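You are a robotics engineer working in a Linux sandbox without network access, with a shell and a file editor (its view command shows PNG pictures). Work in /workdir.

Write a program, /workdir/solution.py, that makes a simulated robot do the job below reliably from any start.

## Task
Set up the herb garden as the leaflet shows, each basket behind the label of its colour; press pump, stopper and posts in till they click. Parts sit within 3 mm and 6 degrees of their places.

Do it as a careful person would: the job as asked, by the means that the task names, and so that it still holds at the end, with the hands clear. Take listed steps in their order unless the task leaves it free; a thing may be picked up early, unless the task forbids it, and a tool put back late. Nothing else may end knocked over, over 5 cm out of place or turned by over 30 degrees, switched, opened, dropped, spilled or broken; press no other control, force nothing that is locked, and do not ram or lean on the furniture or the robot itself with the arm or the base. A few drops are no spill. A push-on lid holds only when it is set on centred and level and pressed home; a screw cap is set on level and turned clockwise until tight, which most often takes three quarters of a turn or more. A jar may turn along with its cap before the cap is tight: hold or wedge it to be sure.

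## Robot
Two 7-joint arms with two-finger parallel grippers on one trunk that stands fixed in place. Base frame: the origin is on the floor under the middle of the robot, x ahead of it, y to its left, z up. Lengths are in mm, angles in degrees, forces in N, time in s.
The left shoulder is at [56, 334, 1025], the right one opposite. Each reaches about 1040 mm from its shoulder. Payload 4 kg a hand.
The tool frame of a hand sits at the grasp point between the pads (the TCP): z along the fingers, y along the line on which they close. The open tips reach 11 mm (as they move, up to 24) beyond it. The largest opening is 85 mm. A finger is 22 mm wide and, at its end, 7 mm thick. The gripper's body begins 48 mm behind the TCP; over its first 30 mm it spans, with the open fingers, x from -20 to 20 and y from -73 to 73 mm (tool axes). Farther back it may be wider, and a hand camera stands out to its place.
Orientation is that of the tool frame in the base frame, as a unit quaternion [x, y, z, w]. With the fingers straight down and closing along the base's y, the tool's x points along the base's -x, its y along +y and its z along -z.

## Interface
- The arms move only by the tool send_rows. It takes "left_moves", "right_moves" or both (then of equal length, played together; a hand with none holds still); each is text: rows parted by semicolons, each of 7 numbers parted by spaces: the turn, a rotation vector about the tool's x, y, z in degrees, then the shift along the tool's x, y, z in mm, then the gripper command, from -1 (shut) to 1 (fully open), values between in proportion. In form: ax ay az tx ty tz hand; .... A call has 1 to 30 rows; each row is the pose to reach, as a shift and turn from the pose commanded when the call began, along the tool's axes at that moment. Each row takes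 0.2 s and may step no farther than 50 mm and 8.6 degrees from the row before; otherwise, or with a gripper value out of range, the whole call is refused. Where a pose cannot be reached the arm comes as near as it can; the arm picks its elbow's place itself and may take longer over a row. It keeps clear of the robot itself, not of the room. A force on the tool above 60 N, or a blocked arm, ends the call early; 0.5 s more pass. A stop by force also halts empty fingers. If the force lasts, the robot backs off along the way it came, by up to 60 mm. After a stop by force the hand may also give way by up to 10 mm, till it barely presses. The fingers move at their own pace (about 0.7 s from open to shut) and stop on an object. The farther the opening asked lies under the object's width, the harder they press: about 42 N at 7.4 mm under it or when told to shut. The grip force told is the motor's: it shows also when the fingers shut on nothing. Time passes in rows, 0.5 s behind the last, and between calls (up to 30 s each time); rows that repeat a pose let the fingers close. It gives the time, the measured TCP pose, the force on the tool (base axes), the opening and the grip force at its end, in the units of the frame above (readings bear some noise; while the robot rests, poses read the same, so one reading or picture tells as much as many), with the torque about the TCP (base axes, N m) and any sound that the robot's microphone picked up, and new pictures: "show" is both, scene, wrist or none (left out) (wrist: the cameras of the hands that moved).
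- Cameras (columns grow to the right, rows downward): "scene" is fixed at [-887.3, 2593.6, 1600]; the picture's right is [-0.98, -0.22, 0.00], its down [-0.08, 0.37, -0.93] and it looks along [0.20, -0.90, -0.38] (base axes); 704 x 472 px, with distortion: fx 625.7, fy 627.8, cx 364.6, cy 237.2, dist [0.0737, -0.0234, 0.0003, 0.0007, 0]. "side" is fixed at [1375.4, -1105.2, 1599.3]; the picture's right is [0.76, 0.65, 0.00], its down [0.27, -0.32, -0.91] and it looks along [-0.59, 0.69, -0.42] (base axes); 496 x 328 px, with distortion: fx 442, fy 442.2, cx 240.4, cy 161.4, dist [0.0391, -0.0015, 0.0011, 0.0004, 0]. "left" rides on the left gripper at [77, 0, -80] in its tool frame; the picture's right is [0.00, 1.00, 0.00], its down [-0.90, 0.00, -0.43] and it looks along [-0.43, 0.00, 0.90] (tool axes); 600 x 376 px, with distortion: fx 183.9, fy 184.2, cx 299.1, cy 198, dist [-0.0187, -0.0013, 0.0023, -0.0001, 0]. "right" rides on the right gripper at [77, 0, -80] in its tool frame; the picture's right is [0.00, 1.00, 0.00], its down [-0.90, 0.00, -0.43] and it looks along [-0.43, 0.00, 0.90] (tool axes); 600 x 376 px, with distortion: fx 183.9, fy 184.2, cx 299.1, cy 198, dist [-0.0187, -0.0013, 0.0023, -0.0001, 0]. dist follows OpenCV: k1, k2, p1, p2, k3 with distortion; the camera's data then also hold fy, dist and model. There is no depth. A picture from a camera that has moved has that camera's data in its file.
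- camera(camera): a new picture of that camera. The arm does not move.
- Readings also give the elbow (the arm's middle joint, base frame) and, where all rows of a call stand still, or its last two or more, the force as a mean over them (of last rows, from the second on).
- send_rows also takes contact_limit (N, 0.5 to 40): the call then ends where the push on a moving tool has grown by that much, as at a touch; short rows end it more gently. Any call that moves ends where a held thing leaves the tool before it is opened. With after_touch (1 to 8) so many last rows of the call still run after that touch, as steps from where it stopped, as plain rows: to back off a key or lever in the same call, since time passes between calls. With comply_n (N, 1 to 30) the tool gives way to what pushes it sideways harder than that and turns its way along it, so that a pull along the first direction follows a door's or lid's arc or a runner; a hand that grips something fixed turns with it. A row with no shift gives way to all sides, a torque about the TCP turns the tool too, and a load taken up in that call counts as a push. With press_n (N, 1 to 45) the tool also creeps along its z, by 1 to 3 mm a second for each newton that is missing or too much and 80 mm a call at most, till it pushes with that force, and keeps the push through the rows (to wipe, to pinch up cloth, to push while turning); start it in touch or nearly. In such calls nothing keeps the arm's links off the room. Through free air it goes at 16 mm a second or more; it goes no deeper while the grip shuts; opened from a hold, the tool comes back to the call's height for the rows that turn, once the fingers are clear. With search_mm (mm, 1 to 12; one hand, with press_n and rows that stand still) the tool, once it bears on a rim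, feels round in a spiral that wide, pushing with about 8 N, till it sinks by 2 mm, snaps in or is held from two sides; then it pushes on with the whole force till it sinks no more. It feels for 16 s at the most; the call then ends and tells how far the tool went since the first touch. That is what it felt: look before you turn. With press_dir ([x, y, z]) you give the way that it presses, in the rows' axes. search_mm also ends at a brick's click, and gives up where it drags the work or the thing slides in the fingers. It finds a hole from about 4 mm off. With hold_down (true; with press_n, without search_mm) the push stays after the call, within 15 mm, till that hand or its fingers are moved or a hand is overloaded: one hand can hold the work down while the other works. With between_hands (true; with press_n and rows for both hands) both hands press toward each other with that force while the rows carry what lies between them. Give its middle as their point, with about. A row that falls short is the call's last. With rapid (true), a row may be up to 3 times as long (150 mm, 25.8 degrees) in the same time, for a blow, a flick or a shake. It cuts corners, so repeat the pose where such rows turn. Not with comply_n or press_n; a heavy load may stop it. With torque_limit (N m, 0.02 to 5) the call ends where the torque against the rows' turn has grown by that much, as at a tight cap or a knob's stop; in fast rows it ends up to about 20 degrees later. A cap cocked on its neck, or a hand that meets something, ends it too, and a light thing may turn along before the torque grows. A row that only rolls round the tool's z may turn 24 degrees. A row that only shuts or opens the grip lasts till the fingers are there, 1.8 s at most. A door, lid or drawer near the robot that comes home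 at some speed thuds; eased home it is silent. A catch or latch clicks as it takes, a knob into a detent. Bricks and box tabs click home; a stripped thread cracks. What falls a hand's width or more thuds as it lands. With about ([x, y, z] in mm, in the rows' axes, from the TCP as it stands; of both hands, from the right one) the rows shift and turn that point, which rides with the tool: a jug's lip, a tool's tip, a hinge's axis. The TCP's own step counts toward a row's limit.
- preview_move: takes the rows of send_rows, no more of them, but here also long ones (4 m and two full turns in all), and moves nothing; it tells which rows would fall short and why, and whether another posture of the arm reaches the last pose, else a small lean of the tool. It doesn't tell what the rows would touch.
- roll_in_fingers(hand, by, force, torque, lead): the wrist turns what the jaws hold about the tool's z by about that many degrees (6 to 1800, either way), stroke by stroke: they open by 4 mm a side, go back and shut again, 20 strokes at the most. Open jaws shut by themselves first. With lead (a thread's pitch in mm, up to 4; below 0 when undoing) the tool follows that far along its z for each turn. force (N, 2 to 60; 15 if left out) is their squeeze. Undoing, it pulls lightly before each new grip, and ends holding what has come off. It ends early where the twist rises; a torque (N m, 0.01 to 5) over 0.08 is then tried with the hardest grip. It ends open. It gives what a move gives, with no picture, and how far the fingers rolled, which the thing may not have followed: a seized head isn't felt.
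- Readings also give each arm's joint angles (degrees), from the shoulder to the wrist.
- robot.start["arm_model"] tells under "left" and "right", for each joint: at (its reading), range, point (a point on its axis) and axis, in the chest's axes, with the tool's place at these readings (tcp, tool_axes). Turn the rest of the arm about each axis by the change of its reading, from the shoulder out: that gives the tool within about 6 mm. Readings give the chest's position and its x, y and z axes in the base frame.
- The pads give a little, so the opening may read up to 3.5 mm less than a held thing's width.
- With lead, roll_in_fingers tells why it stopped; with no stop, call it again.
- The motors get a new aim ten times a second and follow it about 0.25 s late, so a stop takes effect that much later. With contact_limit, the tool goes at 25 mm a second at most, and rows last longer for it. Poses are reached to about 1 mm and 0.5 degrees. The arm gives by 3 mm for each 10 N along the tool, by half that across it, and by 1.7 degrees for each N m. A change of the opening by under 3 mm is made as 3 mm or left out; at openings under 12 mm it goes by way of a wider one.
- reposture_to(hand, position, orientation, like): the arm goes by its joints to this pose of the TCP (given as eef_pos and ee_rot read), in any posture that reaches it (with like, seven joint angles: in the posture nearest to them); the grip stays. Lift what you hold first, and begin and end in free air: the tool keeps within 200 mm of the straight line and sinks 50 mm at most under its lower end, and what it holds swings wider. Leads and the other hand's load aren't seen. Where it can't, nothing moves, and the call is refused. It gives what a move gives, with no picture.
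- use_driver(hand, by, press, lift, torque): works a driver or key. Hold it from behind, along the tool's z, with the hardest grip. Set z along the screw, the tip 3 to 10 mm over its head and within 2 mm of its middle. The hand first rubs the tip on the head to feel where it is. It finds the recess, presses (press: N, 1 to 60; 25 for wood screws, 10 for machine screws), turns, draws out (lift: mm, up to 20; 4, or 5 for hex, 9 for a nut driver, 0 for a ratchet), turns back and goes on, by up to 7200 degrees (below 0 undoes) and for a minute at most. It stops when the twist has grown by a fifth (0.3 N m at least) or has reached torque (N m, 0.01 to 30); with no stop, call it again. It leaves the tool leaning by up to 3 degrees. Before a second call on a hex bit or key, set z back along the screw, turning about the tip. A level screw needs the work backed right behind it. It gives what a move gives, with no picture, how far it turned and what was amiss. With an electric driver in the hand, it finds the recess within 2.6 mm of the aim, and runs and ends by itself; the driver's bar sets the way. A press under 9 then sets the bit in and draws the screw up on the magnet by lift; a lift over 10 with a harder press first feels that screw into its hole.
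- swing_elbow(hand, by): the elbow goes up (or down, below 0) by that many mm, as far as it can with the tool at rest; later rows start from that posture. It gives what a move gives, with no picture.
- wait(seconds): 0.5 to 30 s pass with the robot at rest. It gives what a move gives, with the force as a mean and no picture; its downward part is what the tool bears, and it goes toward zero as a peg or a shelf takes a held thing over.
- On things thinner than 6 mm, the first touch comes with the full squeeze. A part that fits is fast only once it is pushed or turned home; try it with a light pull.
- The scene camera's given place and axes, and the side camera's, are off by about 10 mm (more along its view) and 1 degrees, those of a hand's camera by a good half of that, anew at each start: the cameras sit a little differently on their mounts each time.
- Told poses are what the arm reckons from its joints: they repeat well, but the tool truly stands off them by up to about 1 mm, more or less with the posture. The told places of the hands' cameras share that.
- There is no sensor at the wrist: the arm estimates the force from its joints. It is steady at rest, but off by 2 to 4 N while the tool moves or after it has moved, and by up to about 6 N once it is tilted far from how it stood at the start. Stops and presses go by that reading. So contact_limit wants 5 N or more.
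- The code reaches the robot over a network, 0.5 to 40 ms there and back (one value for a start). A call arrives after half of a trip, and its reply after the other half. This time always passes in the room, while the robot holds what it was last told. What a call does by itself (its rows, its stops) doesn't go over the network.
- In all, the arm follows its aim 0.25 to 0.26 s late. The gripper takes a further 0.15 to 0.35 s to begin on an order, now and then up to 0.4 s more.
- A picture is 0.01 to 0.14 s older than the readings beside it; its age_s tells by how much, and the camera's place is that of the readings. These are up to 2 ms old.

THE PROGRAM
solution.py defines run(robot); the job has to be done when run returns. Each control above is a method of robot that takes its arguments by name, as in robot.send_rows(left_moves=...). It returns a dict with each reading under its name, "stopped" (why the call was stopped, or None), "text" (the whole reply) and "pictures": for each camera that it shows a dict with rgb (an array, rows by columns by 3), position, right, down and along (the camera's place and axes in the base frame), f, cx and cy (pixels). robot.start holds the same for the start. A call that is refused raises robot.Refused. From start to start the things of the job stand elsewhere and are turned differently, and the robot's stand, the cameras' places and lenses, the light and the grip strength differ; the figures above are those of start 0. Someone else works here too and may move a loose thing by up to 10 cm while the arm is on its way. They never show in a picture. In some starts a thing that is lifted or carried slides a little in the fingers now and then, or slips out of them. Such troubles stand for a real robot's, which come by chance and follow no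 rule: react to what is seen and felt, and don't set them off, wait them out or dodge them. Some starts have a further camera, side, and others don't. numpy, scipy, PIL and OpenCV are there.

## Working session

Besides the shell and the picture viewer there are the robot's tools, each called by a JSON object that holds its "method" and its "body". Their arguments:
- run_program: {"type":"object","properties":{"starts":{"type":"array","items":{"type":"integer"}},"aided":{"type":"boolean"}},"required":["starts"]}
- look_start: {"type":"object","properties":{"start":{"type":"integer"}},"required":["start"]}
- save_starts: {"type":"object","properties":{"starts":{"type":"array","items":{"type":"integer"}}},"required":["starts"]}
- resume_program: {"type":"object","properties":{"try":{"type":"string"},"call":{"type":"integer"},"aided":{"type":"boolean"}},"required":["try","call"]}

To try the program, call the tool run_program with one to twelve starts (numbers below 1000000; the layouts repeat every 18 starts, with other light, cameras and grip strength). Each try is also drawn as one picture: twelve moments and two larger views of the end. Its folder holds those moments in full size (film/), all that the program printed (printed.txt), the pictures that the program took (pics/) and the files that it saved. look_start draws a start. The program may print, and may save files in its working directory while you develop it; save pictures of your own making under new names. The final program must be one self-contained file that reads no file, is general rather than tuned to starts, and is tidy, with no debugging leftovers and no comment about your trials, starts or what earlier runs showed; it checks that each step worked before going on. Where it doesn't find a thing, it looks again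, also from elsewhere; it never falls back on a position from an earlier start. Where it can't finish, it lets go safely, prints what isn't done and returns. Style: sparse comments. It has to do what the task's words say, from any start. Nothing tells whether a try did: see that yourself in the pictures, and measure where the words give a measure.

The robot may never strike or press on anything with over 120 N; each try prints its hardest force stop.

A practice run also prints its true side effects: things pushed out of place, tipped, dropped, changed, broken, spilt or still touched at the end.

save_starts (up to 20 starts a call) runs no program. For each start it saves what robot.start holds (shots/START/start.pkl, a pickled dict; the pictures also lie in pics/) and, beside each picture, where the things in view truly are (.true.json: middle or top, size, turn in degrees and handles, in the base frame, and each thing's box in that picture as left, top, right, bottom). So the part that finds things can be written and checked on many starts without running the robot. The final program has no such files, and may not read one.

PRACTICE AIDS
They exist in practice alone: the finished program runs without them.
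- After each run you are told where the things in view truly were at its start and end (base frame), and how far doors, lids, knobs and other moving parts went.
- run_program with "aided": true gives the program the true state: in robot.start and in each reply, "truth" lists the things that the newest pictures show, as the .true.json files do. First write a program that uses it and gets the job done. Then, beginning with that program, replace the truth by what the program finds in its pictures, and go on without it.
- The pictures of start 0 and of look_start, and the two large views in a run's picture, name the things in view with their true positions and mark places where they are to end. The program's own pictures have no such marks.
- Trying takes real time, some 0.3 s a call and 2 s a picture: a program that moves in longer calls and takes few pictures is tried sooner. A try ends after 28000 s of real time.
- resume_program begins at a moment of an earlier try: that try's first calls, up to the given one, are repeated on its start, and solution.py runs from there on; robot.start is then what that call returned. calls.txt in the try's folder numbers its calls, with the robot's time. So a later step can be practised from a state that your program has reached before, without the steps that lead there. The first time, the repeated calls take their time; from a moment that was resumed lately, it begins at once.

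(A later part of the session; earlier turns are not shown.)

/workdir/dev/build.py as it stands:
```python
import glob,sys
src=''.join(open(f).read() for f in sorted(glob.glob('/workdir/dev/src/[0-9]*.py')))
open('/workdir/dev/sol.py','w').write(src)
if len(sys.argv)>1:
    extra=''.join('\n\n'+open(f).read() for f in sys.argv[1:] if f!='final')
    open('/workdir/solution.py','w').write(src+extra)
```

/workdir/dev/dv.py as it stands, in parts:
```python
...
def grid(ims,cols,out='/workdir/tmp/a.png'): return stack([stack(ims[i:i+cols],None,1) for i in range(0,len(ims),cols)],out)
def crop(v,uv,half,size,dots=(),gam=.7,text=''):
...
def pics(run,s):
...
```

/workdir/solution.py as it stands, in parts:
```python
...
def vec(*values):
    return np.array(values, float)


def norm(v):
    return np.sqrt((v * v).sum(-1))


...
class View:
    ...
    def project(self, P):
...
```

{"method": "run_program", "body": {"starts": [106,107,108,109,110], "aided": true}}

```text
start 106: the program ran to its end; ended at 814 s after 622 calls; force stops 0; side effects: none; picture: runs/048_start106/film.png
truly, at the start (base frame, mm): grow deck middle [739.0, 418.0, 746.0], turned -92.0 degrees; basil basket middle [765.0, -175.0, 756.0], turned -90.0 degrees; peat plug middle [841.0, -141.0, 743.0], turned 43.0 degrees; clear dome middle [521.0, -77.0, 744.0], turned 57.0 degrees; thyme basket middle [765.0, -247.0, 756.0], turned -90.0 degrees; peat plug middle [672.0, -155.0, 755.0], turned 94.0 degrees; clear dome middle [685.0, -237.0, 747.0], turned -105.0 degrees; dill basket middle [743.0, -96.0, 756.0], turned -175.0 degrees; peat plug middle [596.0, -356.0, 743.0], turned 80.0 degrees; clear dome middle [595.0, -275.0, 747.0], turned -90.0 degrees;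 light bar middle [570.0, 355.0, 740.0], turned -90.0 degrees; water pump middle [539.0, 145.0, 745.0], turned -5.0 degrees; filler stopper middle [574.0, 30.0, 743.0], turned -93.0 degrees; lamp post middle [760.0, -313.0, 801.0], turned -90.0 degrees; lamp post middle [685.0, -313.0, 801.0], turned -90.0 degrees
truly, at the end (base frame, mm): grow deck middle [754.0, 84.0, 804.0], turned -90.0 degrees; basil basket middle [765.0, -175.0, 756.0], turned -90.0 degrees; peat plug middle [841.0, -141.0, 743.0], turned 43.0 degrees; clear dome middle [521.0, -77.0, 744.0], turned 57.0 degrees; thyme basket middle [765.0, -247.0, 756.0], turned -90.0 degrees; peat plug middle [672.0, -155.0, 755.0], turned 94.0 degrees; clear dome middle [685.0, -237.0, 747.0], turned -105.0 degrees; dill basket middle [743.0, -96.0, 756.0], turned -175.0 degrees; peat plug middle [596.0, -356.0, 743.0], turned 80.0 degrees; clear dome middle [595.0, -275.0, 747.0], turned -90.0 degrees; light bar middle [570.0, 355.0, 740.0], turned -90.0 degrees; water pump middle [777.0, 85.0, 756.0], turned 90.0 degrees; filler stopper middle [771.0, 22.0, 752.0], turned -92.0 degrees; lamp post middle [760.0, -313.0, 801.0], turned -90.0 degrees; lamp post middle [685.0, -313.0, 801.0], turned -90.0 degrees
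71 pump: it has left the fingers
203 stopper: dropped on purpose
256 stopper: no stopper is to be seen
412 stopper: no stopper is to be seen
568 stopper: no stopper is to be seen
622 Not done: stopper, green basket, purple basket, yellow basket, plug, plug, plug, dome, dome, dome, post, post, bar

start 107: the program ran to its end; ended at 1395 s after 944 calls; force stops 0; side effects: none; picture: runs/048_start107/film.png
truly, at the start (base frame, mm): grow deck middle [684.0, 394.0, 746.0], turned -35.0 degrees; basil basket middle [765.0, -225.0, 756.0], turned -90.0 degrees; peat plug middle [663.0, -111.0, 755.0], turned -150.0 degrees; clear dome middle [556.0, -146.0, 747.0], turned 108.0 degrees; thyme basket middle [787.0, -301.0, 756.0], turned -100.0 degrees; peat plug middle [852.0, -169.0, 743.0], turned 160.0 degrees; clear dome middle [626.0, -229.0, 747.0], turned 65.0 degrees; dill basket middle [765.0, -153.0, 756.0], turned -90.0 degrees; peat plug middle [615.0, -297.0, 755.0], turned 42.0 degrees; clear dome middle [625.0, -461.0, 735.0], turned -176.0 degrees; light bar middle [520.0, 215.0, 736.0], turned -91.0 degrees; water pump middle [598.0, 238.0, 745.0], turned 133.0 degrees; filler stopper middle [610.0, 151.0, 743.0], turned 96.0 degrees; lamp post middle [760.0, -363.0, 801.0], turned -90.0 degrees; lamp post middle [685.0, -363.0, 801.0], turned -90.0 degrees; garden board middle [670.0, 35.0, 735.0], turned -90.0 degrees
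truly, at the end (base frame, mm): grow deck middle [754.0, 34.0, 804.0], turned -90.0 degrees; basil basket middle [741.0, 98.0, 789.0], turned -75.0 degrees; peat plug middle [740.0, 98.0, 792.0], turned -150.0 degrees; clear dome middle [740.0, 98.0, 819.0], turned 125.0 degrees; thyme basket middle [740.0, 34.0, 789.0], turned -26.0 degrees; peat plug middle [739.0, -28.0, 792.0], turned 156.0 degrees; clear dome middle [739.0, 35.0, 819.0], turned 93.0 degrees; dill basket middle [739.0, -29.0, 789.0], turned -90.0 degrees; peat plug middle [740.0, 34.0, 792.0], turned 73.0 degrees; clear dome middle [739.0, -30.0, 819.0], turned 159.0 degrees; light bar middle [754.0, 36.0, 908.0], turned -90.0 degrees; filler stopper middle [783.0, -30.0, 807.0], turned 65.0 degrees; lamp post middle [754.0, 154.0, 848.0], turned -61.0 degrees; lamp post middle [754.0, -84.0, 848.0], turned -78.0 degrees
98 pump: dropped on purpose
276 deck: dropped on purpose
769 post: dropped on purpose
944 The herb garden is set up.

start 108: the program ran to its end; ended at 1426 s after 983 calls; force stops 0; side effects: none; picture: runs/048_start108/film.png
truly, at the start (base frame, mm): grow deck middle [740.0, 415.0, 746.0], turned -90.0 degrees; basil basket middle [775.0, -112.0, 756.0], turned 5.0 degrees; peat plug middle [675.0, -82.0, 755.0], turned -13.0 degrees; clear dome middle [531.0, 56.0, 747.0], turned -124.0 degrees; thyme basket middle [765.0, -197.0, 756.0], turned -90.0 degrees; peat plug middle [850.0, -84.0, 743.0], turned -42.0 degrees; clear dome middle [640.0, -253.0, 747.0], turned -7.0 degrees; dill basket middle [765.0, -53.0, 756.0], turned -90.0 degrees; peat plug middle [685.0, -190.0, 755.0], turned -90.0 degrees; clear dome middle [639.0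, -321.0, 735.0], turned 75.0 degrees; light bar middle [537.0, 251.0, 740.0], turned -81.0 degrees; water pump middle [639.0, 253.0, 745.0], turned 113.0 degrees; filler stopper middle [656.0, 460.0, 743.0], turned 152.0 degrees; lamp post middle [760.0, -263.0, 801.0], turned -90.0 degrees; lamp post middle [685.0, -263.0, 801.0], turned -90.0 degrees; garden board middle [670.0, 135.0, 735.0], turned -90.0 degrees
truly, at the end (base frame, mm): grow deck middle [754.0, 136.0, 804.0], turned -90.0 degrees; basil basket middle [740.0, 199.0, 789.0], turned 26.0 degrees; peat plug middle [741.0, 199.0, 792.0], turned -1.0 degrees; clear dome middle [740.0, 198.0, 819.0], turned -141.0 degrees; thyme basket middle [740.0, 135.0, 789.0], turned -30.0 degrees; peat plug middle [741.0, 71.0, 792.0], turned -26.0 degrees; clear dome middle [740.0, 71.0, 819.0], turned -29.0 degrees; dill basket middle [741.0, 72.0, 789.0], turned -89.0 degrees; peat plug middle [741.0, 135.0, 792.0], turned -59.0 degrees; clear dome middle [740.0, 135.0, 819.0], turned 60.0 degrees; light bar middle [755.0, 134.0, 908.0], turned -90.0 degrees; water pump middle [777.0, 135.0, 756.0], turned 90.0 degrees; filler stopper middle [784.0, 72.0, 807.0], turned 118.0 degrees; lamp post middle [754.0, 16.0, 848.0], turned -60.0 degrees; lamp post middle [754.0, 254.0, 848.0], turned -44.0 degrees
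161 stopper: dropped on purpose
234 stopper: it has left the fingers
364 basket: dropped on purpose
594 dome: dropped on purpose
840 bar: it has left the fingers
983 The herb garden is set up.

start 109: the program ran to its end; ended at 1077 s after 800 calls; force stops 0; side effects: none; picture: runs/048_start109/film.png
truly, at the start (base frame, mm): grow deck middle [755.0, 499.0, 746.0], turned -27.0 degrees; basil basket middle [765.0, -125.0, 756.0], turned -90.0 degrees; peat plug middle [649.0, -57.0, 755.0], turned -113.0 degrees; clear dome middle [584.0, 194.0, 747.0], turned -61.0 degrees; thyme basket middle [765.0, -197.0, 756.0], turned -90.0 degrees; peat plug middle [834.0, -128.0, 743.0], turned -126.0 degrees; clear dome middle [694.0, -317.0, 741.0], turned -11.0 degrees; dill basket middle [743.0, -59.0, 756.0], turned 63.0 degrees; peat plug middle [761.0, -330.0, 743.0], turned 2.0 degrees; clear dome middle [624.0, -235.0, 747.0], turned 103.0 degrees; light bar middle [570.0, 405.0, 740.0], turned -90.0 degrees; water pump middle [665.0, 278.0, 745.0], turned 94.0 degrees; filler stopper middle [621.0, 354.0, 743.0], turned 86.0 degrees; lamp post middle [760.0, -263.0, 801.0], turned -90.0 degrees; lamp post middle [685.0, -263.0, 801.0], turned -90.0 degrees; garden board middle [670.0, 135.0, 735.0], turned -90.0 degrees
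truly, at the end (base frame, mm): grow deck middle [754.0, 134.0, 804.0], turned -90.0 degrees; basil basket middle [741.0, 199.0, 789.0], turned -76.0 degrees; peat plug middle [741.0, 198.0, 792.0], turned -99.0 degrees; clear dome middle [741.0, 199.0, 819.0], turned -91.0 degrees; thyme basket middle [741.0, 134.0, 789.0], turned -30.0 degrees; peat plug middle [741.0, 135.0, 792.0], turned -98.0 degrees; clear dome middle [740.0, 71.0, 819.0], turned 87.0 degrees; dill basket middle [740.0, 71.0, 789.0], turned 63.0 degrees; peat plug middle [740.0, 71.0, 792.0], turned 1.0 degrees; clear dome middle [741.0, 135.0, 819.0], turned 117.0 degrees; light bar middle [753.0, 134.0, 908.0], turned 90.0 degrees; water pump middle [777.0, 135.0, 756.0], turned 90.0 degrees; filler stopper middle [783.0, 70.0, 807.0], turned 65.0 degrees; lamp post middle [754.0, 16.0, 848.0], turned -60.0 degrees; lamp post middle [754.0, 254.0, 848.0], turned -45.0 degrees
99 pump: dropped on purpose
225 stopper: dropped on purpose
592 post: dropped on purpose
800 The herb garden is set up.

start 110: the program ran to its end; ended at 1064 s after 800 calls; force stops 0; side effects: none; picture: runs/048_start110/film.png
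truly, at the start (base frame, mm): grow deck middle [740.0, 365.0, 746.0], turned -90.0 degrees; basil basket middle [757.0, -166.0, 756.0], turned -170.0 degrees; peat plug middle [863.0, 113.0, 743.0], turned 2.0 degrees; clear dome middle [582.0, 7.0, 747.0], turned 169.0 degrees; thyme basket middle [765.0, -247.0, 756.0], turned -90.0 degrees; peat plug middle [685.0, -175.0, 755.0], turned -90.0 degrees; clear dome middle [775.0, -384.0, 735.0], turned -16.0 degrees; dill basket middle [765.0, -103.0, 756.0], turned -90.0 degrees; peat plug middle [645.0, -365.0, 743.0], turned 162.0 degrees; clear dome middle [578.0, -293.0, 747.0], turned 134.0 degrees; light bar middle [567.0, 240.0, 740.0], turned -92.0 degrees; water pump middle [643.0, 441.0, 745.0], turned -147.0 degrees; filler stopper middle [640.0, 365.0, 743.0], turned -90.0 degrees; lamp post middle [760.0, -313.0, 801.0], turned -90.0 degrees; lamp post middle [685.0, -313.0, 801.0], turned -90.0 degrees; garden board middle [670.0, 85.0, 735.0], turned -90.0 degrees
truly, at the end (base frame, mm): grow deck middle [754.0, 84.0, 804.0], turned -90.0 degrees; basil basket middle [739.0, 148.0, 789.0], turned -157.0 degrees; peat plug middle [739.0, 20.0, 792.0], turned -15.0 degrees; clear dome middle [740.0, 148.0, 819.0], turned 169.0 degrees; thyme basket middle [740.0, 84.0, 789.0], turned -30.0 degrees; peat plug middle [739.0, 149.0, 792.0], turned -47.0 degrees; clear dome middle [739.0, 21.0, 819.0], turned -16.0 degrees; dill basket middle [739.0, 21.0, 789.0], turned -76.0 degrees; peat plug middle [740.0, 86.0, 792.0], turned 178.0 degrees; clear dome middle [740.0, 85.0, 819.0], turned 135.0 degrees; light bar middle [754.0, 84.0, 908.0], turned -90.0 degrees; water pump middle [777.0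, 85.0, 756.0], turned 89.0 degrees; filler stopper middle [783.0, 20.0, 807.0], turned -97.0 degrees; lamp post middle [754.0, 204.0, 848.0], turned -45.0 degrees; lamp post middle [754.0, -34.0, 848.0], turned -60.0 degrees
76 pump: dropped on purpose
195 stopper: dropped on purpose
321 basket: dropped on purpose
444 plug: dropped on purpose
800 The herb garden is set up.
```

```bash
cd /workdir && cp dev/final_v1.py solution.py; grep -n "DROP\|snap\|pop\|!!" runs/048_start107/log.txt | cut -c1-120; grep -n -B3 -A3 "snap" runs/048_start107/log.txt | head -8 | cut -c1-170; echo; grep -n -A3 "DROP" runs/048_start106/log.txt | cut -c1-150; sed -n '203,212p' runs/048_start106/calls.txt | tr '\n' ';'; grep -h "CONFIRM.*False\|OFF\|LOST\|SLID" runs/048_start*/log.txt | cut -c1-170; cd dev; python - <<'EOF'
from dv import *
V=pics(48,106);P=vec(771,22,752)
W=[v for v in V if v.call>203][:16];W.sort(key=lambda v:norm(v.eye-P))
grid([crop(v,v.project(vec(754,50,800)),80,320) for v in W[:6]],3)
EOF
```

```text
14:[96 p23 296s] DROP pump [22.1 -0.3 78. ]
15:[98 p23 299s] !! pump: dropped on purpose
55:[257 p56 561s]    stop None heard snap
63:[274 p59 587s] DROP deck [-18.8  81.6 100.6]
64:[276 p59 589s] !! deck: dropped on purpose
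89:[392 p85 819s]    stop None heard snap
186:[748 p151 1723s]    stop None heard snap
194:[767 p154 1758s] DROP post [  -0.2 -119.    78.2]
195:[769 p154 1763s] !! post: dropped on purpose
209:[851 p174 1904s]    stop None heard snap
222:[944 p198 2043s] !! The herb garden is set up.
52-[254 p56 555s]    bear [-5.1  3.  13.4] [774.2  32.7 790.8] [ -1.4   0.9 -12. ] [43. 29. 21.] 
53-[255 p56 557s]    bear [-4.1  2.  16.8] [773.9  32.9 790.7] [ -3.    1.7 -15.9] [43. 26. 18.] 
54-[256 p56 558s]    bear [-2.3  1.2 20.2] [773.6  33.  790.6] [ -4.5   2.6 -19.9] [42. 33. 16.] 
55:[257 p56 561s]    stop None heard snap
56-[257 p56 561s]    bear [-3.4  0.6 23. ] [773.2  33.2 789.5] [ -5.5   3.2 -22.9] [47. 22. 17.] 
57-[258 p56 563s]    eased True [-0.5  0.6  2.8] [773.8  33.1 790. ]
58-[259 p56 565s]   HOME pump True
--

35:[201 p48 420s] DROP stopper [-20.8 -62.1  99.7]
36-[203 p48 424s] !! stopper: dropped on purpose
37-[256 p64 497s] stock ['stopper LOST'] [] steps left 13 
38-[256 p64 497s] !! stopper: no stopper is to be seen
203 274.9 s wait;204 275.9 s send_rows;205 277.0 s wait;206 279.1 s send_rows;207 279.1 s preview_move;208 282.8 s send_rows;209 282.8 s camera;210 282.8 s preview_move;211 285.4 s send_rows;212 285.4 s camera;[144 p39 329s]   inhand [-1.3  0.   2.2] [-0.2 -0.8  0.1] 0.62 SLID 0.83 TRUE[ 1.6  0.4 -0.6] tilt 0/0
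[256 p64 497s] stock ['stopper LOST'] [] steps left 13 
[308 p80 576s] stock ['stopper LOST'] [] steps left 13 
[360 p96 661s] stock ['stopper LOST'] [] steps left 13 
[412 p112 738s] stock ['stopper LOST'] [] steps left 13 
[464 p128 827s] stock ['stopper LOST'] [] steps left 13 
[516 p144 911s] stock ['stopper LOST'] [] steps left 13 
[568 p160 1002s] stock ['stopper LOST'] [] steps left 13 
[620 p176 1089s] stock ['stopper LOST'] [] steps left 13 
[214 p51 497s]   inhand [-3.  -0.1  5.6] [-0.1 -3.3  0.1] 0.37 SLID 0.72 TRUE[-0.7 -1.5  3.2] tilt 3/0
[241 p54 540s]   CONFIRM pump False [-0.6 -0.2  2.7] mis 5.0 pump 0.70/243 err[-0.6 -0.5 -1.1] tilt 8/7 yaw -90.2/-89
[692 p157 1408s]   inhand [ 0.9 -0.  -0.3] [0.2 2.9 0.1] 0.57 SLID 0.77 TRUE[ 0.2 -0.1  0.1] tilt 178/180
[734 p157 1458s]   inhand [-3.9  0.   3.5] [-0.1  0.1 -0. ] 0.70 SLID 0.89 TRUE[-3.5  1.   4.4] tilt 0/0
```

View /workdir/tmp/a.png

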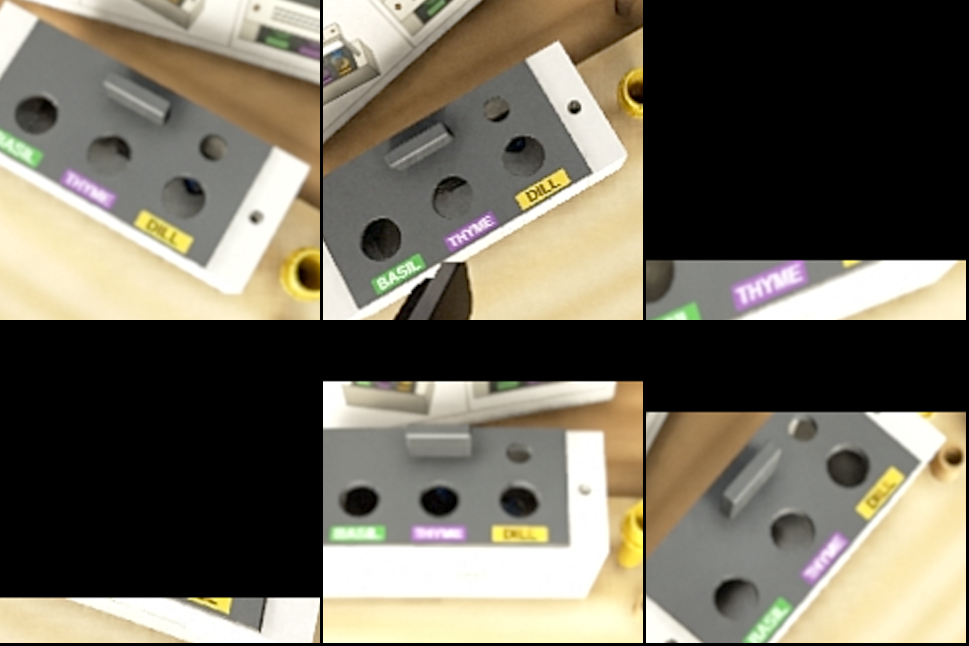

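```bash
cd /workdir; ls dev dev/src; wc -l dev/src/*
```

```text
dev:
allstock.sh
ba.py
ba0.py
ba2.py
base0.py
base1.py
base2.py
build.py
colstat.py
cu.py
dv.py
e.py
e1.py
e2.py
e3.py
e4.py
e5.py
e6.py
ed.py
final_v1.py
fing.py
fing2.py
fing3.py
hooks.py
meas.py
mkres.py
mkres2.py
mksurv.py
mont.py
res.py
slides.py
sol.py
src
src_v1
t_12.py
t_15.py
t_28.py
t_31.py
t_74.py
t_a.py
t_acc.py
t_b.py
t_b2.py
t_brown.py
t_cal.py
t_clear.py
t_d.py
t_end.py
t_exp.py
t_fall.py
t_find.py
t_fit.py
t_insp.py
t_insp2.py
t_joint.py
t_ov.py
t_ov2.py
t_plan.py
t_plug.py
t_slide.py
t_stock.py
t_tune.py
t_w.py
t_x.py
t_y.py
t_z.py
x1.py
x2.py
x_dome.py
x_drop.py
x_tip.py

dev/src:
10_geometry.py
20_parts.py
30_hand.py
40_view.py
45_calibrate.py
50_fit.py
55_find.py
60_plan.py
70_arm.py
80_job.py
  202 dev/src/10_geometry.py
   89 dev/src/20_parts.py
   56 dev/src/30_hand.py
  168 dev/src/40_view.py
   71 dev/src/45_calibrate.py
   98 dev/src/50_fit.py
  179 dev/src/55_find.py
  255 dev/src/60_plan.py
  184 dev/src/70_arm.py
  511 dev/src/80_job.py
 1813 total
```

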